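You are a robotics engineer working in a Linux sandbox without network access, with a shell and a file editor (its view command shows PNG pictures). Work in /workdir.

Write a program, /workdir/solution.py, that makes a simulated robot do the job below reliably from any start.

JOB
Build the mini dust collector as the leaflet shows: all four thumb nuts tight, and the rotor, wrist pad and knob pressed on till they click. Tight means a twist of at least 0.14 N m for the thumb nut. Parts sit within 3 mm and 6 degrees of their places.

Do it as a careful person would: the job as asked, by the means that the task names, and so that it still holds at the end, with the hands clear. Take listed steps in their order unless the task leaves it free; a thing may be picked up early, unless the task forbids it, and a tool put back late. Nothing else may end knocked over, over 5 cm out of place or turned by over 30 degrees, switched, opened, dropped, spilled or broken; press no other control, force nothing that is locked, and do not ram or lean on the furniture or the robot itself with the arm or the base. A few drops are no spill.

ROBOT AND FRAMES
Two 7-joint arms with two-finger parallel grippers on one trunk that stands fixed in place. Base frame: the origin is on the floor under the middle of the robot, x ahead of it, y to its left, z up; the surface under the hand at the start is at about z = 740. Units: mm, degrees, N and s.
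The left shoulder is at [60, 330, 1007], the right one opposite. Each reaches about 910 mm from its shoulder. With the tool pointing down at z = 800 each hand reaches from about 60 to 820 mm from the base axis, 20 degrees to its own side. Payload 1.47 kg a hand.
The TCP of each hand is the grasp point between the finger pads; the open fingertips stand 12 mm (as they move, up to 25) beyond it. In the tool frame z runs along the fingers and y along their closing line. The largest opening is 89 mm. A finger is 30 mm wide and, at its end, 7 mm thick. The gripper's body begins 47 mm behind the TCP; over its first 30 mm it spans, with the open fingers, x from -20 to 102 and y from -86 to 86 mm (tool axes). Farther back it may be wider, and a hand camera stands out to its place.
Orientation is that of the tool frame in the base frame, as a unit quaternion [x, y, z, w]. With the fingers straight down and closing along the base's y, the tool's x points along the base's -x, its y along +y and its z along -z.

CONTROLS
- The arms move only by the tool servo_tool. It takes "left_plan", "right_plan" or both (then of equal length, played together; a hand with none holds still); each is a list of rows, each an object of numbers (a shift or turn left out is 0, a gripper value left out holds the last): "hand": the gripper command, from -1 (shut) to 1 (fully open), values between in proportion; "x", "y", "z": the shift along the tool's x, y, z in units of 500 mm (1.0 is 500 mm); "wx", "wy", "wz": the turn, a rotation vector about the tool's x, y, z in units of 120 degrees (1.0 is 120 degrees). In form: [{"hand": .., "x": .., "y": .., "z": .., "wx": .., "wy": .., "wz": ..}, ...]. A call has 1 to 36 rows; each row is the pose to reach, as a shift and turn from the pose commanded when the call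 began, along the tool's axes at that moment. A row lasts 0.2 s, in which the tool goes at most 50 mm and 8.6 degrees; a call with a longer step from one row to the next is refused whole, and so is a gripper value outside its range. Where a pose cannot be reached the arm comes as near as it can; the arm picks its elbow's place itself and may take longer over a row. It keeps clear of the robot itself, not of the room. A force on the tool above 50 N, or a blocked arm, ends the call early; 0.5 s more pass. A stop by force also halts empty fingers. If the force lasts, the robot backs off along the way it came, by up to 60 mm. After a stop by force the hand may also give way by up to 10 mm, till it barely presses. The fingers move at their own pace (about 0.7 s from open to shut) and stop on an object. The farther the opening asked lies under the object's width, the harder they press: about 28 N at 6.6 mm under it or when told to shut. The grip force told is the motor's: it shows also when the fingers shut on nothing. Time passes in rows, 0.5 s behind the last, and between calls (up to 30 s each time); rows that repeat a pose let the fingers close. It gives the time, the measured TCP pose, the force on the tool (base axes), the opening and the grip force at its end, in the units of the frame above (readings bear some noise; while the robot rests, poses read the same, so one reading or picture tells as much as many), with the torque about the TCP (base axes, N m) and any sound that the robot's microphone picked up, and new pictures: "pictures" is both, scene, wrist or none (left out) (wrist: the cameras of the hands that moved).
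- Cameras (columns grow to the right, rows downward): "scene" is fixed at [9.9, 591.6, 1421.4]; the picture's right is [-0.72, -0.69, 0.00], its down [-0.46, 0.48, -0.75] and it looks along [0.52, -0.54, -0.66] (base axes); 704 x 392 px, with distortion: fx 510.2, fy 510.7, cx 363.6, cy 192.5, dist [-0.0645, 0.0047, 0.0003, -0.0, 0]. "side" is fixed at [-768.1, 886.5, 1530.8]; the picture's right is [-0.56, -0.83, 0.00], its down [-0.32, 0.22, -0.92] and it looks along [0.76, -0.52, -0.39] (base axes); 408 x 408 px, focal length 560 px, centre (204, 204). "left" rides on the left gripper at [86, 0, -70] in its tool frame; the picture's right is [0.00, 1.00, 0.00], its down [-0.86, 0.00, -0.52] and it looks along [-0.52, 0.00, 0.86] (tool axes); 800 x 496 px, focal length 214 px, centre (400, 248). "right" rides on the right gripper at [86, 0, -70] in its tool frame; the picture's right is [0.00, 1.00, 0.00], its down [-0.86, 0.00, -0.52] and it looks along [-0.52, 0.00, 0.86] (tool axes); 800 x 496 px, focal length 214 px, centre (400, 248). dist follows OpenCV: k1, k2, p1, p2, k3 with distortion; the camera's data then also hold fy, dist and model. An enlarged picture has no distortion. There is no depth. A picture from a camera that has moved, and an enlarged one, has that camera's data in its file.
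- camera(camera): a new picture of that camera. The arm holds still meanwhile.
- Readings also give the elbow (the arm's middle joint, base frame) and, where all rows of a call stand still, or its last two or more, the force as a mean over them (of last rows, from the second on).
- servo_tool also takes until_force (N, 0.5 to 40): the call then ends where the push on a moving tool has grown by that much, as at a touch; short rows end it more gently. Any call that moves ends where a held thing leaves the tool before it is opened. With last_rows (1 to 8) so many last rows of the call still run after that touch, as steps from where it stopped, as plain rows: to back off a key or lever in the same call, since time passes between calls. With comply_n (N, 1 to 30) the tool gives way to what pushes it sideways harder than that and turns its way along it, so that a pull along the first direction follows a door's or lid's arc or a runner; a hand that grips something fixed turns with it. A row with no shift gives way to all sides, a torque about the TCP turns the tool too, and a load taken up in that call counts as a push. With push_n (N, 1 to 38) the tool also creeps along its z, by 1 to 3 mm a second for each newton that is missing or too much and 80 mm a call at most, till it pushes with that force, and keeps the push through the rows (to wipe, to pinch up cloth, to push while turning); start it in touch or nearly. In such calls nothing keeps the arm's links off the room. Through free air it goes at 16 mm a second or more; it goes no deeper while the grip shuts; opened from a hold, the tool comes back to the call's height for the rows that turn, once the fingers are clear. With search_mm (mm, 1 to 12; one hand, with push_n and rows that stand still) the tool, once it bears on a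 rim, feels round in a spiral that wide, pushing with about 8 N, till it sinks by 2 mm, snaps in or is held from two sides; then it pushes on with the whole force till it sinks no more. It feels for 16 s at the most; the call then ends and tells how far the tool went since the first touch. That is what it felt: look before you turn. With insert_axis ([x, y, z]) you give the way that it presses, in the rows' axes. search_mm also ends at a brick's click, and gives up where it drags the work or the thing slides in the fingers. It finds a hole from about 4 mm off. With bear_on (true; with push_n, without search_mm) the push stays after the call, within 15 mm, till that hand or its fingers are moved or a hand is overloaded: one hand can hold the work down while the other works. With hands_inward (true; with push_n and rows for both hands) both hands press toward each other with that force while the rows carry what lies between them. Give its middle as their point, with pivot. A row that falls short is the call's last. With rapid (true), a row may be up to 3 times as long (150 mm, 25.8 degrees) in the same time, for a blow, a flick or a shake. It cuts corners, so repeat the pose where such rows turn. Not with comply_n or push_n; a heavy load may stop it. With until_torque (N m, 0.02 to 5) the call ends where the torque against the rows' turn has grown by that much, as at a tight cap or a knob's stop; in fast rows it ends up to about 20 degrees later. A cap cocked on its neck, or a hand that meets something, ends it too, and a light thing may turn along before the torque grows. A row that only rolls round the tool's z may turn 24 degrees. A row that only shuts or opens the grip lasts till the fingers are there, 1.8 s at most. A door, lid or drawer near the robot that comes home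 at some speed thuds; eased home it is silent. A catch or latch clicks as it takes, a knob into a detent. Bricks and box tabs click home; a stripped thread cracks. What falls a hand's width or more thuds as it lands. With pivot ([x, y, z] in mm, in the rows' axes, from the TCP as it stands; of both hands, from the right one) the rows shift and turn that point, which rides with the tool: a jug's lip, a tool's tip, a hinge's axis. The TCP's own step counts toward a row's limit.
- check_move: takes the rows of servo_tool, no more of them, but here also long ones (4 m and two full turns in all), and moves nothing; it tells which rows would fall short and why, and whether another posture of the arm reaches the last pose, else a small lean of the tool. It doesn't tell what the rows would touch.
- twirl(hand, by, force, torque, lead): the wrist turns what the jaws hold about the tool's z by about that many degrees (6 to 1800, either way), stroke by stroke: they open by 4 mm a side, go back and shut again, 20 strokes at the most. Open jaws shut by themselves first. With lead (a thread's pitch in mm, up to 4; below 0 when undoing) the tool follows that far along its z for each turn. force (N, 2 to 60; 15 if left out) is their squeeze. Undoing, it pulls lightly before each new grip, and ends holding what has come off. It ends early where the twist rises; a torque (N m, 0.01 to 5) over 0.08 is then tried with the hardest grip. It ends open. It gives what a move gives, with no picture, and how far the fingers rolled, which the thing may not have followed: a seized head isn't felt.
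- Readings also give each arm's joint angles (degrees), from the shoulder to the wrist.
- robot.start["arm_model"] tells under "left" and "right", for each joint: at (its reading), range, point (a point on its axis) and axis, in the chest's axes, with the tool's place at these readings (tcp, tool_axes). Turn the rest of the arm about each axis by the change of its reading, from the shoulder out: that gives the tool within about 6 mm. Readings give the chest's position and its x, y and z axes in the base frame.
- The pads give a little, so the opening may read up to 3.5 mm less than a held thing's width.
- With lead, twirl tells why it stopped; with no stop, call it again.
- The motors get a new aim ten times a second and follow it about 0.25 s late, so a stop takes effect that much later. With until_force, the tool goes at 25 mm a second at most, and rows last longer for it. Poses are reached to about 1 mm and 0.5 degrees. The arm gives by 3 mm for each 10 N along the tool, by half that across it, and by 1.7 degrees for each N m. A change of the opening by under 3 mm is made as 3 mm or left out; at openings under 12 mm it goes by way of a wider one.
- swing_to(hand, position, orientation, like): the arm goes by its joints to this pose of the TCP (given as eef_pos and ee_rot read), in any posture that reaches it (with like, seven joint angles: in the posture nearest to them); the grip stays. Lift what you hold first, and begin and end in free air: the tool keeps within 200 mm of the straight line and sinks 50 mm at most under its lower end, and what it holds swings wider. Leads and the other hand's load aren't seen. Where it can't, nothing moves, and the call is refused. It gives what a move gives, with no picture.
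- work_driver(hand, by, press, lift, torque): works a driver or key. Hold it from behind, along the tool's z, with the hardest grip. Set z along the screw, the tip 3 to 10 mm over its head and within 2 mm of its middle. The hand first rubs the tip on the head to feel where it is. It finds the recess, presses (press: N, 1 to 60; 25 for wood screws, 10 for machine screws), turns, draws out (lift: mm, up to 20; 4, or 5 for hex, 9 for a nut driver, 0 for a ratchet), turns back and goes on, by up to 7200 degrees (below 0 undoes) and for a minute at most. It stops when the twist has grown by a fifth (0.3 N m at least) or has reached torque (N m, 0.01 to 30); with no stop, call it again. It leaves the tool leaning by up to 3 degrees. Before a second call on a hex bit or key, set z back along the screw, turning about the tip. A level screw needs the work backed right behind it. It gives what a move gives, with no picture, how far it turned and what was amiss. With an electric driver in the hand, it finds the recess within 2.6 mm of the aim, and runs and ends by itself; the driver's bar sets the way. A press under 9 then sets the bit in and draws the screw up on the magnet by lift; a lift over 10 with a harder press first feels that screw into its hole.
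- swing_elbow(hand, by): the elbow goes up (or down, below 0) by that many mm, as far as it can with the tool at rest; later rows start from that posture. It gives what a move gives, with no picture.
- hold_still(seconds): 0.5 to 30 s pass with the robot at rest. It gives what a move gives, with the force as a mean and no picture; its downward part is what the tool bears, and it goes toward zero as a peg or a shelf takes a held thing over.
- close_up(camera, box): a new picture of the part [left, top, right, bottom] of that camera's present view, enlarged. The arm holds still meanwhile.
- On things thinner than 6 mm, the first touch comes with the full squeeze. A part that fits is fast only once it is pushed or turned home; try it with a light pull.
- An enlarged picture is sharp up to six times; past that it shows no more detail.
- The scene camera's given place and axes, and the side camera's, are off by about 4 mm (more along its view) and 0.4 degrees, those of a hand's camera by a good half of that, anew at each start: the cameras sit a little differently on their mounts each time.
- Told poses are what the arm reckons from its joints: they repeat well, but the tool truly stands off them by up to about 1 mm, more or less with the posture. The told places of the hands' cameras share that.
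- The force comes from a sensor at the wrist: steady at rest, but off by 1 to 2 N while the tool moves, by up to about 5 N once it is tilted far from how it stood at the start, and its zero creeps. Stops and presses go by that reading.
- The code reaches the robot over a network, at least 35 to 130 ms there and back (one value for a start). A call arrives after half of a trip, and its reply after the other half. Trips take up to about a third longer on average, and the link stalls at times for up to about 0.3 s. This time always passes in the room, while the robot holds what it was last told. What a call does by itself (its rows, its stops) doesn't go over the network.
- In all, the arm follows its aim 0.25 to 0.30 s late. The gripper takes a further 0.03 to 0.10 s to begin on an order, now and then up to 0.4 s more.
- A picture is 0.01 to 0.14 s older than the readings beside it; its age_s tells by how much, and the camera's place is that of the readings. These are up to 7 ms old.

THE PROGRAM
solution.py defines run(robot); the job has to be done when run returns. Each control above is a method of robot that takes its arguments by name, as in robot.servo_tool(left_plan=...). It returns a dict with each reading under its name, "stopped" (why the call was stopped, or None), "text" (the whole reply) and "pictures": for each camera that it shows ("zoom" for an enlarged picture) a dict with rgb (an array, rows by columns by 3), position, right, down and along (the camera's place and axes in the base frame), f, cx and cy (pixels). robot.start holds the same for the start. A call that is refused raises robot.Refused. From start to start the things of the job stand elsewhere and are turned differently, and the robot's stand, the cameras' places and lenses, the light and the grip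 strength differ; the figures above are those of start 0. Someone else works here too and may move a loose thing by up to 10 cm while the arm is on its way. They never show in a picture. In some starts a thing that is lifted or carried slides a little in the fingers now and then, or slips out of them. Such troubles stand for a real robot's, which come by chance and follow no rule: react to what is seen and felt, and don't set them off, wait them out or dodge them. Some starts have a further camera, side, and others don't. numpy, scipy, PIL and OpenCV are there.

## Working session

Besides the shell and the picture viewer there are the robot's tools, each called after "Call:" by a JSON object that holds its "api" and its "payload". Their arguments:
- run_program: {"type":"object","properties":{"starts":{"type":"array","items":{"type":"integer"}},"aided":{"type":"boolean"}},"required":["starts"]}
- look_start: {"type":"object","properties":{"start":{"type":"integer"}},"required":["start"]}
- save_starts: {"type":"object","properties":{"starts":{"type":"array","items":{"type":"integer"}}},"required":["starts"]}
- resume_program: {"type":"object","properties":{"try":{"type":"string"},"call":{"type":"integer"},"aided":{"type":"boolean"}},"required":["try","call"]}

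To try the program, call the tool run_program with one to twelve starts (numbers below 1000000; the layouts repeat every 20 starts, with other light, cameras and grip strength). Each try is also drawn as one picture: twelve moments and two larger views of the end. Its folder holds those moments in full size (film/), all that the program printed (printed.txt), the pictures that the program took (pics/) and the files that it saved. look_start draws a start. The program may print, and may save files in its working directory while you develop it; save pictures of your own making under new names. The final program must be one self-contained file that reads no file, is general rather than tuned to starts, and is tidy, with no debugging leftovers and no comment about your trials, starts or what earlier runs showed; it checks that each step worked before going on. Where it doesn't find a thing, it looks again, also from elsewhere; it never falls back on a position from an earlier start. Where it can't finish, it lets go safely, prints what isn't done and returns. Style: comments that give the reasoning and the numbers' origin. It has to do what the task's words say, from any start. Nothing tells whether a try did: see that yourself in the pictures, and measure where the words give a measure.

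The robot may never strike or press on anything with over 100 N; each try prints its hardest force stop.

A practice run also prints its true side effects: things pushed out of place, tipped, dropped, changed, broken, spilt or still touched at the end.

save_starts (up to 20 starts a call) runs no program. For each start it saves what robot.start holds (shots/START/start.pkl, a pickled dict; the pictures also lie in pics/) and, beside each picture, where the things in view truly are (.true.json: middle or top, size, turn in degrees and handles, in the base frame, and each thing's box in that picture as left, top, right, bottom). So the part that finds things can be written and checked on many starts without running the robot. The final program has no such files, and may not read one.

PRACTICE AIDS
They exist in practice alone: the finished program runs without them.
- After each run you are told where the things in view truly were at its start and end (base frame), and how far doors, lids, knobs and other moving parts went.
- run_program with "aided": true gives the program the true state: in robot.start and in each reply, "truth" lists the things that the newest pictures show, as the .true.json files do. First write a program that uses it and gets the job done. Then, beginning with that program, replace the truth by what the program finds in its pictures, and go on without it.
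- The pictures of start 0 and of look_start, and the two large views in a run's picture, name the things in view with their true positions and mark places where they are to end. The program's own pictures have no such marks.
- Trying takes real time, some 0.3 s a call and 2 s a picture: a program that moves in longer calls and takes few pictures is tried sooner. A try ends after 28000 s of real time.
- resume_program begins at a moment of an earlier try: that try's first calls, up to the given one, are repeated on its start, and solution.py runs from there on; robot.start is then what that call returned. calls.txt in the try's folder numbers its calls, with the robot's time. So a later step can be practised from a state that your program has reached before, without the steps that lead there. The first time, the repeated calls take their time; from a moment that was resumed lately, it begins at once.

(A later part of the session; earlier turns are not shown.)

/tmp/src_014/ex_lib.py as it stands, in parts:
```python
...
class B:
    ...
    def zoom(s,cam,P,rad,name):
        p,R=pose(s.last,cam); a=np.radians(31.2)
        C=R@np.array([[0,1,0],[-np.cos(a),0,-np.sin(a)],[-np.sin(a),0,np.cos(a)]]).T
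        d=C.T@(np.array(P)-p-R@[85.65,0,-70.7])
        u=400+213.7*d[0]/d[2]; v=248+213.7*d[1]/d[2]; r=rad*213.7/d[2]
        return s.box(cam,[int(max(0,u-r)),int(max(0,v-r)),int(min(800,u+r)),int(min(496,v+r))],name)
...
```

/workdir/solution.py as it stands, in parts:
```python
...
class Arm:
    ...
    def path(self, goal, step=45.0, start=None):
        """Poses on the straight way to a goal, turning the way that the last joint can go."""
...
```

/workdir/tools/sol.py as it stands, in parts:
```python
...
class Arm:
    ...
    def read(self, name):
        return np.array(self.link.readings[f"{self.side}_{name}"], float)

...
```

Call:
{"api": "run_program", "payload": {"starts": [314,315,316,318,322,325,326,327,333,337,343,348]}}

```text
start 314: the program ran to its end; ended at 1412 s after 759 calls; force stops 0; side effects: none; picture: runs/027_start314/film.png
truly, at the start (base frame, mm): collector base middle [551.0, -53.0, 767.0], turned -86.0 degrees; rubber damper middle [435.0, 231.0, 752.0], turned -5.0 degrees; rubber damper middle [397.0, 254.0, 752.0], turned 118.0 degrees; rubber damper middle [406.0, 354.0, 747.0], turned 2.0 degrees; rubber damper middle [575.0, 321.0, 752.0], turned 144.0 degrees; fan frame middle [579.0, 117.0, 756.0], turned -86.0 degrees; collector cover middle [535.0, -218.0, 780.0], turned -90.0 degrees; pleated filter middle [441.0, -465.0, 752.0], turned -75.0 degrees; grille middle [625.0, -435.0, 754.0], turned 167.0 degrees; thumb nut middle [500.0, 356.0, 751.0], turned 5.0 degrees; thumb nut middle [480.0, 269.0, 754.0], turned 53.0 degrees; thumb nut middle [540.0, 309.0, 754.0], turned -90.0 degrees; thumb nut middle [540.0, 261.0, 754.0], turned -90.0 degrees; fan rotor middle [450.0, 108.0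, 760.0], turned -86.0 degrees; wrist pad middle [614.0, 285.0, 754.0], turned -90.0 degrees; speed knob middle [577.0, 285.0, 754.0], turned -90.0 degrees
truly, at the end (base frame, mm): collector base middle [538.0, -40.0, 767.0], turned -88.0 degrees; rubber damper middle [599.0, 3.0, 758.0], turned 29.0 degrees; rubber damper middle [517.0, 0.0, 758.0], turned 59.0 degrees; rubber damper middle [602.0, -79.0, 758.0], turned -75.0 degrees; rubber damper middle [520.0, -81.0, 758.0], turned -4.0 degrees; fan frame middle [560.0, -39.0, 774.0], turned -88.0 degrees; collector cover middle [538.0, -39.0, 789.0], turned -88.0 degrees; pleated filter middle [560.0, -38.0, 810.0], turned -88.0 degrees; grille middle [560.0, -38.0, 825.0], turned -88.0 degrees; thumb nut middle [603.0, -79.0, 792.0], turned -93.0 degrees; thumb nut middle [600.0, 3.0, 792.0], turned -66.0 degrees; thumb nut middle [518.0, 1.0, 792.0], turned 103.0 degrees; thumb nut middle [520.0, -82.0, 792.0], turned -29.0 degrees; fan rotor middle [561.0, -40.0, 782.0], turned -142.0 degrees; wrist pad middle [473.0, -23.0, 829.0], turned -88.0 degrees; speed knob middle [475.0, -89.0, 828.0], turned -130.0 degrees
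The dust collector is built.

start 315: the program ran to its end; ended at 1507 s after 814 calls; force stops 0; side effects: none; picture: runs/027_start315/film.png
truly, at the start (base frame, mm): collector base middle [549.0, -130.0, 767.0], turned -87.0 degrees; rubber damper middle [415.0, 235.0, 752.0], turned 157.0 degrees; rubber damper middle [408.0, 192.0, 752.0], turned 171.0 degrees; rubber damper middle [452.0, 209.0, 752.0], turned -90.0 degrees; rubber damper middle [397.0, 139.0, 752.0], turned 131.0 degrees; fan frame middle [586.0, 32.0, 756.0], turned -88.0 degrees; collector cover middle [478.0, -307.0, 780.0], turned -89.0 degrees; pleated filter middle [422.0, -529.0, 752.0], turned 162.0 degrees; grille middle [591.0, -529.0, 754.0], turned 159.0 degrees; thumb nut middle [496.0, 209.0, 754.0], turned -90.0 degrees; thumb nut middle [496.0, 161.0, 754.0], turned -90.0 degrees; thumb nut middle [540.0, 209.0, 754.0], turned -90.0 degrees; thumb nut middle [538.0, 146.0, 754.0], turned 21.0 degrees; fan rotor middle [456.0, 29.0, 760.0], turned -88.0 degrees; wrist pad middle [634.0, 174.0, 754.0], turned 81.0 degrees; speed knob middle [577.0, 185.0, 754.0], turned -90.0 degrees
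truly, at the end (base frame, mm): collector base middle [472.0, -116.0, 767.0], turned -87.0 degrees; rubber damper middle [451.0, -75.0, 758.0], turned 100.0 degrees; rubber damper middle [454.0, -158.0, 758.0], turned 130.0 degrees; rubber damper middle [537.0, -154.0, 758.0], turned -94.0 degrees; rubber damper middle [533.0, -72.0, 758.0], turned -177.0 degrees; fan frame middle [494.0, -115.0, 774.0], turned 3.0 degrees; collector cover middle [472.0, -116.0, 789.0], turned -87.0 degrees; pleated filter middle [495.0, -114.0, 810.0], turned 93.0 degrees; grille middle [494.0, -114.0, 825.0], turned 93.0 degrees; thumb nut middle [455.0, -158.0, 792.0], turned -146.0 degrees; thumb nut middle [451.0, -76.0, 792.0], turned -101.0 degrees; thumb nut middle [538.0, -154.0, 792.0], turned -146.0 degrees; thumb nut middle [534.0, -72.0, 792.0], turned 23.0 degrees; fan rotor middle [495.0, -116.0, 782.0], turned -144.0 degrees; wrist pad middle [407.0, -100.0, 829.0], turned 93.0 degrees; speed knob middle [410.0, -166.0, 828.0], turned -118.0 degrees
damper 1: the damper is no longer where it was
wrist pad: the left arm was stopped: stopped in row 9 (left hand): the held thing left the tool; the commanded pose is now the measured one
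The dust collector is built.

start 316: the program ran to its end; ended at 1681 s after 861 calls; force stops 0; side effects: none; picture: runs/027_start316/film.png
truly, at the start (base frame, mm): collector base middle [649.0, -152.0, 767.0], turned -94.0 degrees; rubber damper middle [587.0, 120.0, 746.0], turned 100.0 degrees; rubber damper middle [455.0, 135.0, 746.0], turned 83.0 degrees; rubber damper middle [512.0, 208.0, 752.0], turned -160.0 degrees; rubber damper middle [552.0, 161.0, 752.0], turned -90.0 degrees; fan frame middle [644.0, 18.0, 756.0], turned -88.0 degrees; collector cover middle [630.0, -327.0, 780.0], turned -91.0 degrees; pleated filter middle [488.0, -567.0, 752.0], turned -91.0 degrees; grille middle [743.0, -564.0, 754.0], turned 161.0 degrees; thumb nut middle [596.0, 209.0, 754.0], turned -90.0 degrees; thumb nut middle [596.0, 161.0, 754.0], turned -90.0 degrees; thumb nut middle [640.0, 209.0, 754.0], turned -90.0 degrees; thumb nut middle [640.0, 161.0, 754.0], turned -90.0 degrees; fan rotor middle [515.0, 14.0, 760.0], turned -88.0 degrees; wrist pad middle [714.0, 185.0, 754.0], turned -90.0 degrees; speed knob middle [677.0, 185.0, 754.0], turned -90.0 degrees
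truly, at the end (base frame, mm): collector base middle [528.0, -145.0, 767.0], turned -95.0 degrees; rubber damper middle [587.0, -192.0, 758.0], turned 22.0 degrees; rubber damper middle [513.0, -102.0, 758.0], turned 11.0 degrees; rubber damper middle [595.0, -110.0, 758.0], turned -96.0 degrees; rubber damper middle [505.0, -185.0, 758.0], turned -108.0 degrees; fan frame middle [550.0, -147.0, 774.0], turned -5.0 degrees; collector cover middle [527.0, -145.0, 789.0], turned -95.0 degrees; pleated filter middle [550.0, -147.0, 810.0], turned -95.0 degrees; grille middle [549.0, -146.0, 825.0], turned -95.0 degrees; thumb nut middle [505.0, -184.0, 792.0], turned 135.0 degrees; thumb nut middle [513.0, -102.0, 792.0], turned 154.0 degrees; thumb nut middle [595.0, -109.0, 792.0], turned -105.0 degrees; thumb nut middle [587.0, -191.0, 792.0], turned -66.0 degrees; fan rotor middle [550.0, -148.0, 782.0], turned 153.0 degrees; wrist pad middle [465.0, -120.0, 829.0], turned -95.0 degrees; speed knob middle [459.0, -186.0, 828.0], turned -147.0 degrees
The dust collector is built.

start 318: the program ran to its end; ended at 1419 s after 794 calls; force stops 0; side effects: none; picture: runs/027_start318/film.png
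truly, at the start (base frame, mm): collector base middle [553.0, 6.0, 767.0], turned -93.0 degrees; rubber damper middle [392.0, 289.0, 752.0], turned -30.0 degrees; rubber damper middle [430.0, 268.0, 747.0], turned 174.0 degrees; rubber damper middle [462.0, 398.0, 746.0], turned 151.0 degrees; rubber damper middle [537.0, 271.0, 746.0], turned 5.0 degrees; fan frame middle [596.0, 156.0, 756.0], turned 104.0 degrees; collector cover middle [533.0, -160.0, 780.0], turned -90.0 degrees; pleated filter middle [412.0, -384.0, 752.0], turned -8.0 degrees; grille middle [571.0, -365.0, 754.0], turned 171.0 degrees; thumb nut middle [496.0, 359.0, 754.0], turned -90.0 degrees; thumb nut middle [496.0, 311.0, 754.0], turned -90.0 degrees; thumb nut middle [540.0, 359.0, 754.0], turned -90.0 degrees; thumb nut middle [540.0, 311.0, 754.0], turned -90.0 degrees; fan rotor middle [443.0, 180.0, 760.0], turned -90.0 degrees; wrist pad middle [614.0, 335.0, 754.0], turned -90.0 degrees; speed knob middle [577.0, 335.0, 754.0], turned -90.0 degrees
truly, at the end (base frame, mm): collector base middle [552.0, 7.0, 767.0], turned -94.0 degrees; rubber damper middle [535.0, 50.0, 758.0], turned -98.0 degrees; rubber damper middle [612.0, -39.0, 758.0], turned 121.0 degrees; rubber damper middle [531.0, -33.0, 758.0], turned -172.0 degrees; rubber damper middle [618.0, 43.0, 758.0], turned -101.0 degrees; fan frame middle [574.0, 5.0, 774.0], turned 176.0 degrees; collector cover middle [552.0, 7.0, 789.0], turned -94.0 degrees; pleated filter middle [574.0, 5.0, 810.0], turned -94.0 degrees; grille middle [574.0, 5.0, 825.0], turned 86.0 degrees; thumb nut middle [612.0, -38.0, 792.0], turned -91.0 degrees; thumb nut middle [530.0, -33.0, 792.0], turned -85.0 degrees; thumb nut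 middle [618.0, 44.0, 792.0], turned -138.0 degrees; thumb nut middle [535.0, 49.0, 792.0], turned -168.0 degrees; fan rotor middle [574.0, 4.0, 782.0], turned 167.0 degrees; wrist pad middle [489.0, 30.0, 829.0], turned -94.0 degrees; speed knob middle [485.0, -36.0, 828.0], turned -126.0 degrees
damper 1: the damper is no longer where it was
The dust collector is built.

start 322: the program ran to its end; ended at 1537 s after 868 calls; force stops 0; side effects: none; picture: runs/027_start322/film.png
truly, at the start (base frame, mm): collector base middle [642.0, -137.0, 767.0], turned -92.0 degrees; rubber damper middle [502.0, 189.0, 752.0], turned -180.0 degrees; rubber damper middle [550.0, 246.0, 749.0], turned -75.0 degrees; rubber damper middle [552.0, 209.0, 752.0], turned -90.0 degrees; rubber damper middle [552.0, 161.0, 752.0], turned -90.0 degrees; fan frame middle [670.0, 39.0, 756.0], turned -86.0 degrees; collector cover middle [560.0, -316.0, 780.0], turned -98.0 degrees; pleated filter middle [491.0, -569.0, 752.0], turned 57.0 degrees; grille middle [690.0, -567.0, 753.0], turned -134.0 degrees; thumb nut middle [596.0, 209.0, 754.0], turned -90.0 degrees; thumb nut middle [596.0, 161.0, 754.0], turned -90.0 degrees; thumb nut middle [640.0, 209.0, 754.0], turned -90.0 degrees; thumb nut middle [640.0, 161.0, 754.0], turned -90.0 degrees; fan rotor middle [541.0, 31.0, 760.0], turned -86.0 degrees; wrist pad middle [714.0, 185.0, 754.0], turned -90.0 degrees; speed knob middle [677.0, 185.0, 754.0], turned -90.0 degrees
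truly, at the end (base frame, mm): collector base middle [535.0, -119.0, 767.0], turned -93.0 degrees; rubber damper middle [517.0, -76.0, 758.0], turned 112.0 degrees; rubber damper middle [596.0, -163.0, 758.0], turned 154.0 degrees; rubber damper middle [513.0, -159.0, 758.0], turned -54.0 degrees; rubber damper middle [600.0, -81.0, 758.0], turned -80.0 degrees; fan frame middle [557.0, -120.0, 774.0], turned -93.0 degrees; collector cover middle [534.0, -119.0, 789.0], turned -93.0 degrees; pleated filter middle [557.0, -119.0, 810.0], turned 87.0 degrees; grille middle [557.0, -119.0, 825.0], turned -92.0 degrees; thumb nut middle [517.0, -77.0, 792.0], turned -125.0 degrees; thumb nut middle [600.0, -81.0, 792.0], turned -121.0 degrees; thumb nut middle [596.0, -163.0, 792.0], turned 14.0 degrees; thumb nut middle [514.0, -159.0, 792.0], turned -41.0 degrees; fan rotor middle [557.0, -121.0, 782.0], turned 150.0 degrees; wrist pad middle [471.0, -97.0, 829.0], turned -93.0 degrees; speed knob middle [468.0, -163.0, 828.0], turned -143.0 degrees
The dust collector is built.

start 325: the program ran to its end; ended at 1381 s after 750 calls; force stops 0; side effects: none; picture: runs/027_start325/film.png
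truly, at the start (base frame, mm): collector base middle [542.0, -45.0, 767.0], turned -88.0 degrees; rubber damper middle [457.0, 347.0, 749.0], turned 1.0 degrees; rubber damper middle [444.0, 260.0, 752.0], turned -96.0 degrees; rubber damper middle [544.0, 349.0, 746.0], turned 43.0 degrees; rubber damper middle [377.0, 348.0, 746.0], turned 147.0 degrees; fan frame middle [587.0, 107.0, 756.0], turned 159.0 degrees; collector cover middle [527.0, -220.0, 780.0], turned -88.0 degrees; pleated filter middle [408.0, -456.0, 752.0], turned -33.0 degrees; grille middle [624.0, -456.0, 754.0], turned 153.0 degrees; thumb nut middle [496.0, 309.0, 754.0], turned -90.0 degrees; thumb nut middle [496.0, 261.0, 754.0], turned -90.0 degrees; thumb nut middle [540.0, 309.0, 754.0], turned -90.0 degrees; thumb nut middle [540.0, 261.0, 754.0], turned -90.0 degrees; fan rotor middle [432.0, 122.0, 760.0], turned -88.0 degrees; wrist pad middle [614.0, 285.0, 754.0], turned -90.0 degrees; speed knob middle [577.0, 285.0, 754.0], turned -90.0 degrees
truly, at the end (base frame, mm): collector base middle [534.0, -39.0, 767.0], turned -88.0 degrees; rubber damper middle [516.0, -81.0, 758.0], turned -133.0 degrees; rubber damper middle [514.0, 1.0, 758.0], turned -70.0 degrees; rubber damper middle [598.0, -78.0, 758.0], turned 67.0 degrees; rubber damper middle [596.0, 3.0, 758.0], turned 160.0 degrees; fan frame middle [556.0, -39.0, 774.0], turned 92.0 degrees; collector cover middle [533.0, -39.0, 789.0], turned -88.0 degrees; pleated filter middle [556.0, -37.0, 810.0], turned -88.0 degrees; grille middle [555.0, -38.0, 825.0], turned 92.0 degrees; thumb nut middle [516.0, -81.0, 792.0], turned -120.0 degrees; thumb nut middle [513.0, 2.0, 792.0], turned -122.0 degrees; thumb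 nut middle [599.0, -78.0, 792.0], turned -142.0 degrees; thumb nut middle [596.0, 4.0, 792.0], turned -177.0 degrees; fan rotor middle [557.0, -40.0, 782.0], turned -158.0 degrees; wrist pad middle [469.0, -22.0, 829.0], turned -88.0 degrees; speed knob middle [471.0, -88.0, 828.0], turned -145.0 degrees
The dust collector is built.

start 326: the program ran to its end; ended at 1474 s after 763 calls; force stops 0; side effects: none; picture: runs/027_start326/film.png
truly, at the start (base frame, mm): collector base middle [643.0, -139.0, 767.0], turned -94.0 degrees; rubber damper middle [554.0, 234.0, 752.0], turned 89.0 degrees; rubber damper middle [567.0, 124.0, 749.0], turned 86.0 degrees; rubber damper middle [475.0, 248.0, 746.0], turned 149.0 degrees; rubber damper middle [476.0, 146.0, 746.0], turned -152.0 degrees; fan frame middle [677.0, 31.0, 756.0], turned 19.0 degrees; collector cover middle [624.0, -322.0, 780.0], turned -83.0 degrees; pleated filter middle [501.0, -565.0, 752.0], turned -71.0 degrees; grille middle [713.0, -495.0, 754.0], turned 17.0 degrees; thumb nut middle [596.0, 209.0, 754.0], turned -90.0 degrees; thumb nut middle [596.0, 161.0, 754.0], turned -90.0 degrees; thumb nut middle [640.0, 209.0, 754.0], turned -90.0 degrees; thumb nut middle [640.0, 161.0, 754.0], turned -90.0 degrees; fan rotor middle [556.0, 37.0, 760.0], turned -91.0 degrees; wrist pad middle [714.0, 185.0, 754.0], turned -90.0 degrees; speed knob middle [677.0, 185.0, 754.0], turned -90.0 degrees
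truly, at the end (base frame, mm): collector base middle [537.0, -109.0, 767.0], turned -94.0 degrees; rubber damper middle [521.0, -67.0, 758.0], turned -9.0 degrees; rubber damper middle [516.0, -149.0, 758.0], turned 125.0 degrees; rubber damper middle [603.0, -72.0, 758.0], turned 169.0 degrees; rubber damper middle [597.0, -154.0, 758.0], turned -149.0 degrees; fan frame middle [559.0, -111.0, 774.0], turned -93.0 degrees; collector cover middle [537.0, -109.0, 789.0], turned -93.0 degrees; pleated filter middle [559.0, -110.0, 810.0], turned -93.0 degrees; grille middle [559.0, -110.0, 825.0], turned 87.0 degrees; thumb nut middle [603.0, -72.0, 792.0], turned -168.0 degrees; thumb nut middle [520.0, -67.0, 792.0], turned -173.0 degrees; thumb nut middle [598.0, -155.0, 792.0], turned -83.0 degrees; thumb nut middle [515.0, -149.0, 792.0], turned 173.0 degrees; fan rotor middle [559.0, -112.0, 782.0], turned 141.0 degrees; wrist pad middle [474.0, -86.0, 829.0], turned -93.0 degrees; speed knob middle [470.0, -152.0, 828.0], turned -128.0 degrees
The dust collector is built.

start 327: the program ran to its end; ended at 1824 s after 981 calls; force stops 0; side effects: none; picture: runs/027_start327/film.png
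truly, at the start (base frame, mm): collector base middle [551.0, -109.0, 767.0], turned -89.0 degrees; rubber damper middle [438.0, 171.0, 749.0], turned -83.0 degrees; rubber damper middle [450.0, 284.0, 752.0], turned 126.0 degrees; rubber damper middle [435.0, 243.0, 752.0], turned -55.0 degrees; rubber damper middle [541.0, 172.0, 746.0], turned 50.0 degrees; fan frame middle [596.0, 43.0, 756.0], turned -82.0 degrees; collector cover middle [509.0, -276.0, 780.0], turned -83.0 degrees; pleated filter middle [435.0, -448.0, 752.0], turned -91.0 degrees; grille middle [614.0, -498.0, 754.0], turned 125.0 degrees; thumb nut middle [496.0, 259.0, 754.0], turned -90.0 degrees; thumb nut middle [496.0, 211.0, 754.0], turned -90.0 degrees; thumb nut middle [540.0, 259.0, 754.0], turned -90.0 degrees; thumb nut middle [540.0, 211.0, 754.0], turned -90.0 degrees; fan rotor middle [434.0, 66.0, 760.0], turned -85.0 degrees; wrist pad middle [583.0, 271.0, 754.0], turned -91.0 degrees; speed knob middle [403.0, 298.0, 752.0], turned 109.0 degrees
truly, at the end (base frame, mm): collector base middle [496.0, -89.0, 767.0], turned -90.0 degrees; rubber damper middle [476.0, -130.0, 758.0], turned -20.0 degrees; rubber damper middle [558.0, -48.0, 758.0], turned 84.0 degrees; rubber damper middle [476.0, -48.0, 758.0], turned -88.0 degrees; rubber damper middle [559.0, -130.0, 758.0], turned -78.0 degrees; fan frame middle [518.0, -90.0, 774.0], turned -90.0 degrees; collector cover middle [495.0, -89.0, 789.0], turned -90.0 degrees; pleated filter middle [518.0, -88.0, 810.0], turned -90.0 degrees; grille middle [518.0, -89.0, 825.0], turned 90.0 degrees; thumb nut middle [559.0, -48.0, 792.0], turned -121.0 degrees; thumb nut middle [477.0, -48.0, 792.0], turned 142.0 degrees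; thumb nut middle [476.0, -130.0, 792.0], turned -140.0 degrees; thumb nut middle [559.0, -130.0, 792.0], turned -162.0 degrees; fan rotor middle [518.0, -91.0, 782.0], turned 164.0 degrees; wrist pad middle [431.0, -70.0, 829.0], turned -90.0 degrees; speed knob middle [431.0, -136.0, 828.0], turned -35.0 degrees
thumb nut 1: the left arm was stopped: stopped in row 10 (left hand): the held thing left the tool; the commanded pose is now the measured one
thumb nut 4: something is in the way over its place
grille: the right arm was stopped: stopped in row 5 (right hand): the held thing left the tool; the commanded pose is now the measured one
The dust collector is built.

start 333: the program ran to its end; ended at 1332 s after 736 calls; force stops 0; side effects: none; picture: runs/027_start333/film.png
truly, at the start (base frame, mm): collector base middle [665.0, 26.0, 767.0], turned -88.0 degrees; rubber damper middle [493.0, 284.0, 752.0], turned 101.0 degrees; rubber damper middle [492.0, 328.0, 752.0], turned -8.0 degrees; rubber damper middle [503.0, 387.0, 752.0], turned 43.0 degrees; rubber damper middle [714.0, 333.0, 752.0], turned 144.0 degrees; fan frame middle [683.0, 189.0, 756.0], turned -88.0 degrees; collector cover middle [635.0, -168.0, 780.0], turned -90.0 degrees; pleated filter middle [533.0, -402.0, 752.0], turned -169.0 degrees; grille middle [729.0, -415.0, 754.0], turned -170.0 degrees; thumb nut middle [596.0, 346.0, 754.0], turned 15.0 degrees; thumb nut middle [594.0, 300.0, 754.0], turned -178.0 degrees; thumb nut middle [640.0, 386.0, 754.0], turned -39.0 degrees; thumb nut middle [640.0, 311.0, 754.0], turned -90.0 degrees; fan rotor middle [554.0, 184.0, 760.0], turned -88.0 degrees; wrist pad middle [713.0, 394.0, 754.0],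 turned -27.0 degrees; speed knob middle [677.0, 335.0, 754.0], turned -90.0 degrees
truly, at the end (base frame, mm): collector base middle [584.0, 42.0, 767.0], turned -88.0 degrees; rubber damper middle [564.0, 82.0, 758.0], turned -171.0 degrees; rubber damper middle [566.0, 0.0, 758.0], turned -97.0 degrees; rubber damper middle [647.0, 86.0, 758.0], turned -33.0 degrees; rubber damper middle [648.0, 3.0, 758.0], turned 110.0 degrees; fan frame middle [607.0, 43.0, 774.0], turned 2.0 degrees; collector cover middle [584.0, 42.0, 789.0], turned -88.0 degrees; pleated filter middle [606.0, 44.0, 810.0], turned -88.0 degrees; grille middle [607.0, 43.0, 825.0], turned -88.0 degrees; thumb nut middle [564.0, 83.0, 792.0], turned -126.0 degrees; thumb nut middle [646.0, 85.0, 792.0], turned 177.0 degrees; thumb nut middle [566.0, 0.0, 792.0], turned 165.0 degrees; thumb nut middle [649.0, 3.0, 792.0], turned -132.0 degrees; fan rotor middle [607.0, 42.0, 782.0], turned -172.0 degrees; wrist pad middle [520.0, 59.0, 829.0], turned -88.0 degrees; speed knob middle [522.0, -7.0, 828.0], turned 177.0 degrees
The dust collector is built.

start 337: the program ran to its end; ended at 1469 s after 860 calls; force stops 0; side effects: none; picture: runs/027_start337/film.png
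truly, at the start (base frame, mm): collector base middle [722.0, -30.0, 767.0], turned -92.0 degrees; rubber damper middle [608.0, 310.0, 752.0], turned -55.0 degrees; rubber damper middle [539.0, 241.0, 752.0], turned -76.0 degrees; rubber damper middle [593.0, 217.0, 747.0], turned -173.0 degrees; rubber damper middle [573.0, 262.0, 752.0], turned 54.0 degrees; fan frame middle [722.0, 130.0, 756.0], turned -90.0 degrees; collector cover middle [670.0, -216.0, 780.0], turned -83.0 degrees; pleated filter middle [559.0, -460.0, 752.0], turned -14.0 degrees; grille middle [734.0, -423.0, 754.0], turned 69.0 degrees; thumb nut middle [646.0, 309.0, 754.0], turned -90.0 degrees; thumb nut middle [646.0, 261.0, 754.0], turned -90.0 degrees; thumb nut middle [682.0, 315.0, 754.0], turned 5.0 degrees; thumb nut middle [690.0, 261.0, 754.0], turned -90.0 degrees; fan rotor middle [593.0, 130.0, 760.0], turned -90.0 degrees; wrist pad middle [777.0, 342.0, 754.0], turned 99.0 degrees; speed knob middle [720.0, 348.0, 752.0], turned 94.0 degrees
truly, at the end (base frame, mm): collector base middle [572.0, -18.0, 767.0], turned -92.0 degrees; rubber damper middle [552.0, -58.0, 758.0], turned -65.0 degrees; rubber damper middle [636.0, 22.0, 758.0], turned -47.0 degrees; rubber damper middle [634.0, -62.0, 758.0], turned 5.0 degrees; rubber damper middle [555.0, 24.0, 758.0], turned 36.0 degrees; fan frame middle [594.0, -19.0, 774.0], turned -92.0 degrees; collector cover middle [572.0, -18.0, 789.0], turned -92.0 degrees; pleated filter middle [594.0, -18.0, 810.0], turned -91.0 degrees; grille middle [594.0, -18.0, 825.0], turned 89.0 degrees; thumb nut middle [552.0, -58.0, 792.0], turned -123.0 degrees; thumb nut middle [636.0, 22.0, 792.0], turned -98.0 degrees; thumb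 nut middle [634.0, -61.0, 792.0], turned 17.0 degrees; thumb nut middle [554.0, 24.0, 792.0], turned -93.0 degrees; fan rotor middle [595.0, -20.0, 782.0], turned -148.0 degrees; wrist pad middle [508.0, 3.0, 829.0], turned 88.0 degrees; speed knob middle [506.0, -63.0, 828.0], turned 135.0 degrees
The dust collector is built.

start 343: the program ran to its end; ended at 1540 s after 845 calls; force stops 0; side effects: none; picture: runs/027_start343/film.png
truly, at the start (base frame, mm): collector base middle [597.0, -134.0, 767.0], turned -93.0 degrees; rubber damper middle [440.0, 144.0, 752.0], turned -139.0 degrees; rubber damper middle [454.0, 178.0, 752.0], turned 12.0 degrees; rubber damper middle [481.0, 250.0, 746.0], turned -149.0 degrees; rubber damper middle [432.0, 248.0, 747.0], turned -146.0 degrees; fan frame middle [570.0, 57.0, 756.0], turned -9.0 degrees; collector cover middle [602.0, -304.0, 780.0], turned 89.0 degrees; pleated filter middle [487.0, -563.0, 752.0], turned 129.0 degrees; grille middle [622.0, -463.0, 754.0], turned 102.0 degrees; thumb nut middle [546.0, 209.0, 754.0], turned -90.0 degrees; thumb nut middle [546.0, 161.0, 754.0], turned -90.0 degrees; thumb nut middle [590.0, 209.0, 754.0], turned -90.0 degrees; thumb nut middle [590.0, 161.0, 754.0], turned -90.0 degrees; fan rotor middle [456.0, 41.0, 760.0], turned -93.0 degrees; wrist pad middle [690.0, 219.0, 754.0], turned 163.0 degrees; speed knob middle [574.0, 251.0, 751.0], turned 2.0 degrees
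truly, at the end (base frame, mm): collector base middle [465.0, -112.0, 767.0], turned -92.0 degrees; rubber damper middle [448.0, -70.0, 758.0], turned 112.0 degrees; rubber damper middle [530.0, -74.0, 758.0], turned -24.0 degrees; rubber damper middle [444.0, -152.0, 758.0], turned 71.0 degrees; rubber damper middle [526.0, -156.0, 758.0], turned -175.0 degrees; fan frame middle [487.0, -113.0, 774.0], turned -3.0 degrees; collector cover middle [464.0, -112.0, 789.0], turned -92.0 degrees; pleated filter middle [486.0, -113.0, 810.0], turned 88.0 degrees; grille middle [487.0, -113.0, 825.0], turned 88.0 degrees; thumb nut middle [527.0, -156.0, 792.0], turned -88.0 degrees; thumb nut middle [448.0, -70.0, 792.0], turned -98.0 degrees; thumb nut middle [444.0, -152.0, 792.0], turned -113.0 degrees; thumb nut middle [530.0, -74.0, 792.0], turned -107.0 degrees; fan rotor middle [486.0, -114.0, 782.0], turned 167.0 degrees; wrist pad middle [401.0, -90.0, 829.0], turned 88.0 degrees; speed knob middle [399.0, -156.0, 828.0], turned 32.0 degrees
The dust collector is built.

start 348: the program ran to its end; ended at 1506 s after 819 calls; force stops 0; side effects: none; picture: runs/027_start348/film.png
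truly, at the start (base frame, mm): collector base middle [633.0, -85.0, 767.0], turned -98.0 degrees; rubber damper middle [428.0, 299.0, 747.0], turned -142.0 degrees; rubber damper middle [425.0, 216.0, 747.0], turned -90.0 degrees; rubber damper middle [470.0, 228.0, 752.0], turned 149.0 degrees; rubber damper middle [481.0, 185.0, 752.0], turned -104.0 degrees; fan frame middle [642.0, 94.0, 756.0], turned 121.0 degrees; collector cover middle [577.0, -267.0, 780.0], turned -86.0 degrees; pleated filter middle [446.0, -512.0, 752.0], turned -9.0 degrees; grille middle [606.0, -514.0, 754.0], turned -56.0 degrees; thumb nut middle [546.0, 259.0, 754.0], turned -90.0 degrees; thumb nut middle [522.0, 172.0, 749.0], turned 0.0 degrees; thumb nut middle [590.0, 259.0, 754.0], turned -90.0 degrees; thumb nut middle [590.0, 211.0, 754.0], turned -90.0 degrees; fan rotor middle [493.0, 80.0, 760.0], turned -90.0 degrees; wrist pad middle [663.0, 296.0, 753.0], turned 179.0 degrees; speed knob middle [634.0, 191.0, 754.0], turned -22.0 degrees
truly, at the end (base frame, mm): collector base middle [516.0, -76.0, 767.0], turned -98.0 degrees; rubber damper middle [490.0, -114.0, 758.0], turned -180.0 degrees; rubber damper middle [573.0, -125.0, 758.0], turned -47.0 degrees; rubber damper middle [503.0, -32.0, 758.0], turned 67.0 degrees; rubber damper middle [583.0, -44.0, 758.0], turned -150.0 degrees; fan frame middle [538.0, -79.0, 774.0], turned 82.0 degrees; collector cover middle [515.0, -76.0, 789.0], turned -98.0 degrees; pleated filter middle [537.0, -78.0, 810.0], turned -98.0 degrees; grille middle [537.0, -79.0, 825.0], turned -98.0 degrees; thumb nut middle [584.0, -44.0, 792.0], turned -102.0 degrees; thumb nut middle [573.0, -125.0, 792.0], turned -139.0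 degrees; thumb nut middle [491.0, -114.0, 792.0], turned 97.0 degrees; thumb nut middle [502.0, -32.0, 792.0], turned -130.0 degrees; fan rotor middle [539.0, -80.0, 782.0], turned -117.0 degrees; wrist pad middle [454.0, -49.0, 829.0], turned 82.0 degrees; speed knob middle [445.0, -114.0, 828.0], turned -144.0 degrees
The dust collector is built.
```

```bash
cd /workdir; python - <<'EOF'
s=open('/tmp/chk.py').read()
a=s.index('300:"');b=s.index('ST=')
s=s[:a]+'''314:"538 -40 -88|599 3,517 0,602 -79,520 -81|560 -39 -88|538 -39 -88|560 -38 -88|560 -38 -88|603 -79,600 3,518 1,520 -82|561 -40|473 -23 -88|475 -89",
315:"472 -116 -87|451 -75,454 -158,537 -154,533 -72|494 -115 3|472 -116 -87|495 -114 93|494 -114 93|455 -158,451 -76,538 -154,534 -72|495 -116|407 -100 93|410 -166",
316:"528 -145 -95|587 -192,513 -102,595 -110,505 -185|550 -147 -5|527 -145 -95|550 -147 -95|549 -146 -95|505 -184,513 -102,595 -109,587 -191|550 -148|465 -120 -95|459 -186",
318:"552 7 -94|535 50,612 -39,531 -33,618 43|574 5 176|552 7 -94|574 5 -94|574 5 86|612 -38,530 -33,618 44,535 49|574 4|489 30 -94|485 -36",
322:"535 -119 -93|517 -76,596 -163,513 -159,600 -81|557 -120 -93|534 -119 -93|557 -119 87|557 -119 -92|517 -77,600 -81,596 -163,514 -159|557 -121|471 -97 -93|468 -163",
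325:"534 -39 -88|516 -81,514 1,598 -78,596 3|556 -39 92|533 -39 -88|556 -37 -88|555 -38 92|516 -81,513 2,599 -78,596 4|557 -40|469 -22 -88|471 -88",
326:"537 -109 -94|521 -67,516 -149,603 -72,597 -154|559 -111 -93|537 -109 -93|559 -110 -93|559 -110 87|603 -72,520 -67,598 -155,515 -149|559 -112|474 -86 -93|470 -152",
327:"496 -89 -90|476 -130,558 -48,476 -48,559 -130|518 -90 -90|495 -89 -90|518 -88 -90|518 -89 90|559 -48,477 -48,476 -130,559 -130|518 -91|431 -70 -90|431 -136",
333:"584 42 -88|564 82,566 0,647 86,648 3|607 43 2|584 42 -88|606 44 -88|607 43 -88|564 83,646 85,566 0,649 3|607 42|520 59 -88|522 -7",
337:"572 -18 -92|552 -58,636 22,634 -62,555 24|594 -19 -92|572 -18 -92|594 -18 -91|594 -18 89|552 -58,636 22,634 -61,554 24|595 -20|508 3 88|506 -63",
343:"465 -112 -92|448 -70,530 -74,444 -152,526 -156|487 -113 -3|464 -112 -92|486 -113 88|487 -113 88|527 -156,448 -70,444 -152,530 -74|486 -114|401 -90 88|399 -156",
348:"516 -76 -98|490 -114,573 -125,503 -32,583 -44|538 -79 82|515 -76 -98|537 -78 -98|537 -79 -98|584 -44,573 -125,491 -114,502 -32|539 -80|454 -49 82|445 -114"}
'''+s[b:]
exec(s)
EOF
grep -n 'camera' runs/027_start327/calls.txt | awk '{print $1,$2}' | tr '\n' ';' | cut -c1-900; ls runs/027_start327/pics | grep -v json | grep -v zoom | tr '\n' ' '
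```

```text
314 (1.4, 'knob') 0
315 (1.5, 'rotor') 0
316 (1.7, 'pad') 0
318 (1.5, 'rotor') 0
322 (1.2, 'pad') 1.0
325 (2.0, 'rotor') 0
326 (1.5, 'rotor') 1.0
327 (2.0, 'rotor') 0
333 (1.4, 'pad') 0
337 (1.6, 'rotor') 1.0
343 (1.9, 'pad') 1.0
348 (1.5, 'rotor') 0
20:20 34.8;22:22 37.1;24:24 39.5;28:28 47.8;30:30 50.0;32:32 52.2;229:229 427.6;231:231 430.0;233:233 432.9;237:237 441.4;239:239 443.6;241:241 446.0;621:621 1166.1;623:623 1168.4;625:625 1170.8;631:631 1188.0;633:633 1190.3;635:635 1192.7;849:849 1586.7;851:851 1589.1;853:853 1591.5;857:857 1599.8;859:859 1602.0;861:861 1604.4;
000_left.png 000_right.png 000_scene.png 000_side.png 025_left.png 027_left.png 029_left.png 034_right.png 037_right.png 039_right.png 265_left.png 267_left.png 269_left.png 273_right.png 275_right.png 277_right.png 675_left.png 677_left.png 679_left.png 685_right.png 687_right.png 689_right.png 909_right.png 911_right.png 913_right.png 917_left.png 919_left.png 921_left.png 
```

```bash
cd /workdir && cmp solution.py runs/027_start327/solution.py && echo same; sed -n '596,621p' runs/027_start327/calls.txt | tr '\n' ';'; python - <<'EOF'
import glob,cv2,numpy as np,os
fs=[f for f in sorted(glob.glob('/workdir/runs/027_start327/pics/*zoom.png'),key=lambda f:int(os.path.basename(f).split('_')[0])) if int(os.path.basename(f).split('_')[0])<675][-6:]
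ims=[]
for f in fs:
    im=cv2.imread(f);k=480/max(im.shape[:2]);im=cv2.resize(np.uint8(255*(im/255.)**.7),None,fx=k,fy=k,interpolation=cv2.INTER_AREA);o=np.zeros((480,480,3),np.uint8);o[:im.shape[0],:im.shape[1]]=im[:480,:480];cv2.putText(o,os.path.basename(f),(5,18),0,.6,(0,255,255));ims.append(o)
cv2.imwrite('/workdir/pics/n327.png',np.vstack([np.hstack(ims[:3]),np.hstack(ims[3:])]))
EOF
```

```text
same
596 1132.3 s servo_tool;597 1133.8 s servo_tool;598 1133.9 s close_up;599 1134.8 s servo_tool;600 1135.0 s close_up;601 1135.2 s close_up;602 1136.1 s servo_tool;603 1137.4 s servo_tool;604 1138.2 s servo_tool;605 1139.0 s servo_tool;606 1140.7 s servo_tool;607 1142.1 s servo_tool;608 1142.2 s close_up;609 1143.4 s servo_tool;610 1143.5 s close_up;611 1143.8 s close_up;612 1144.7 s servo_tool;613 1149.7 s servo_tool;614 1154.3 s servo_tool;615 1156.6 s servo_tool;616 1157.8 s servo_tool;617 1159.6 s servo_tool;618 1160.8 s servo_tool;619 1162.1 s servo_tool;620 1166.0 s servo_tool;621 1166.1 s camera;
```

View /workdir/pics/n327.png

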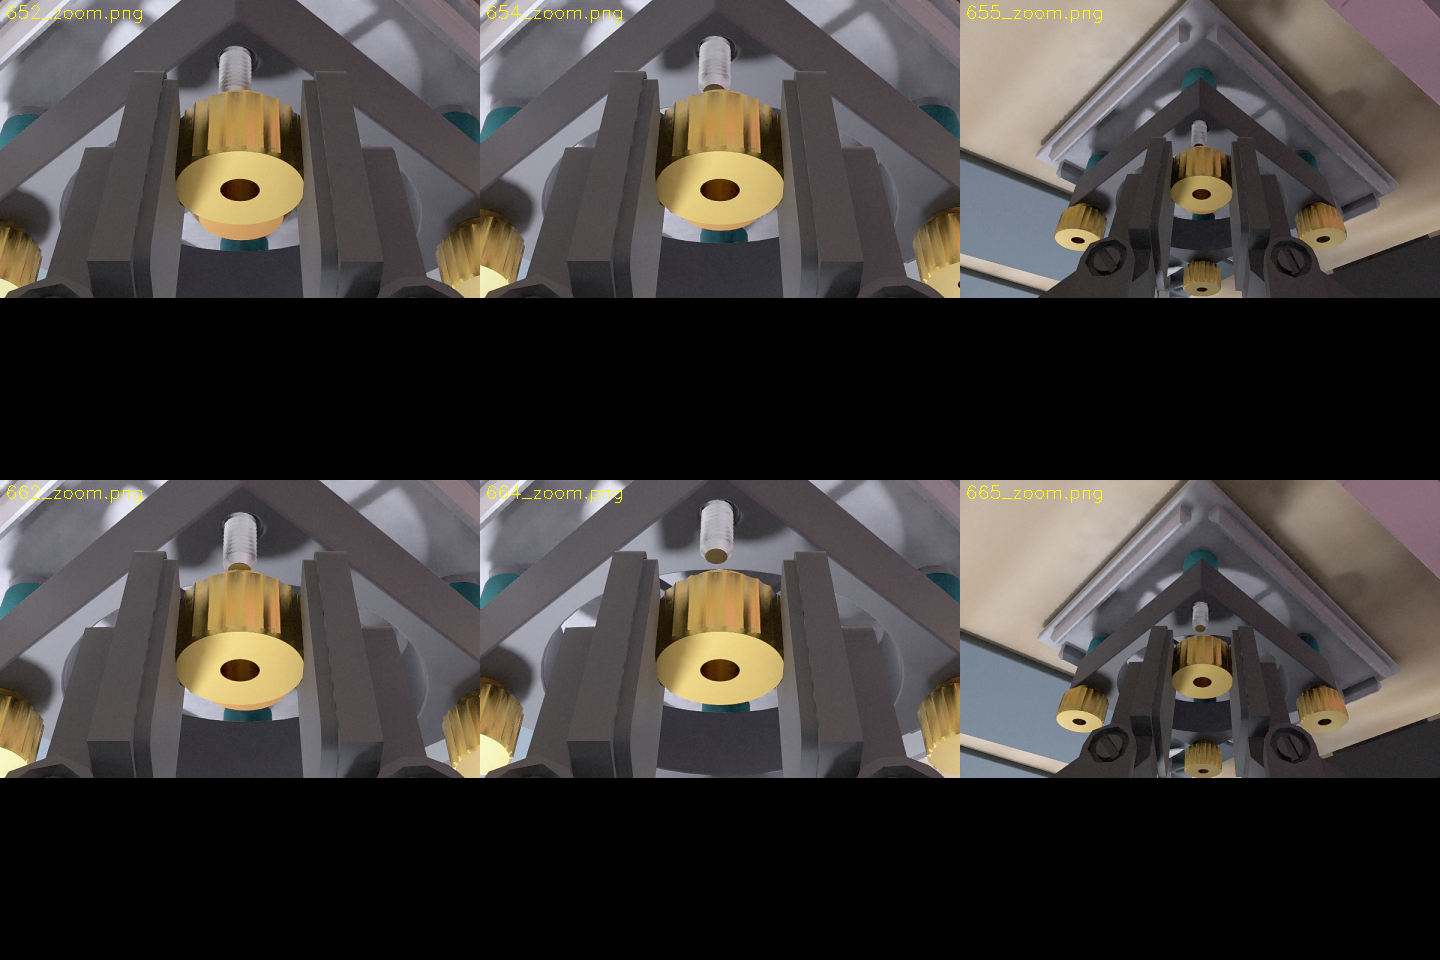

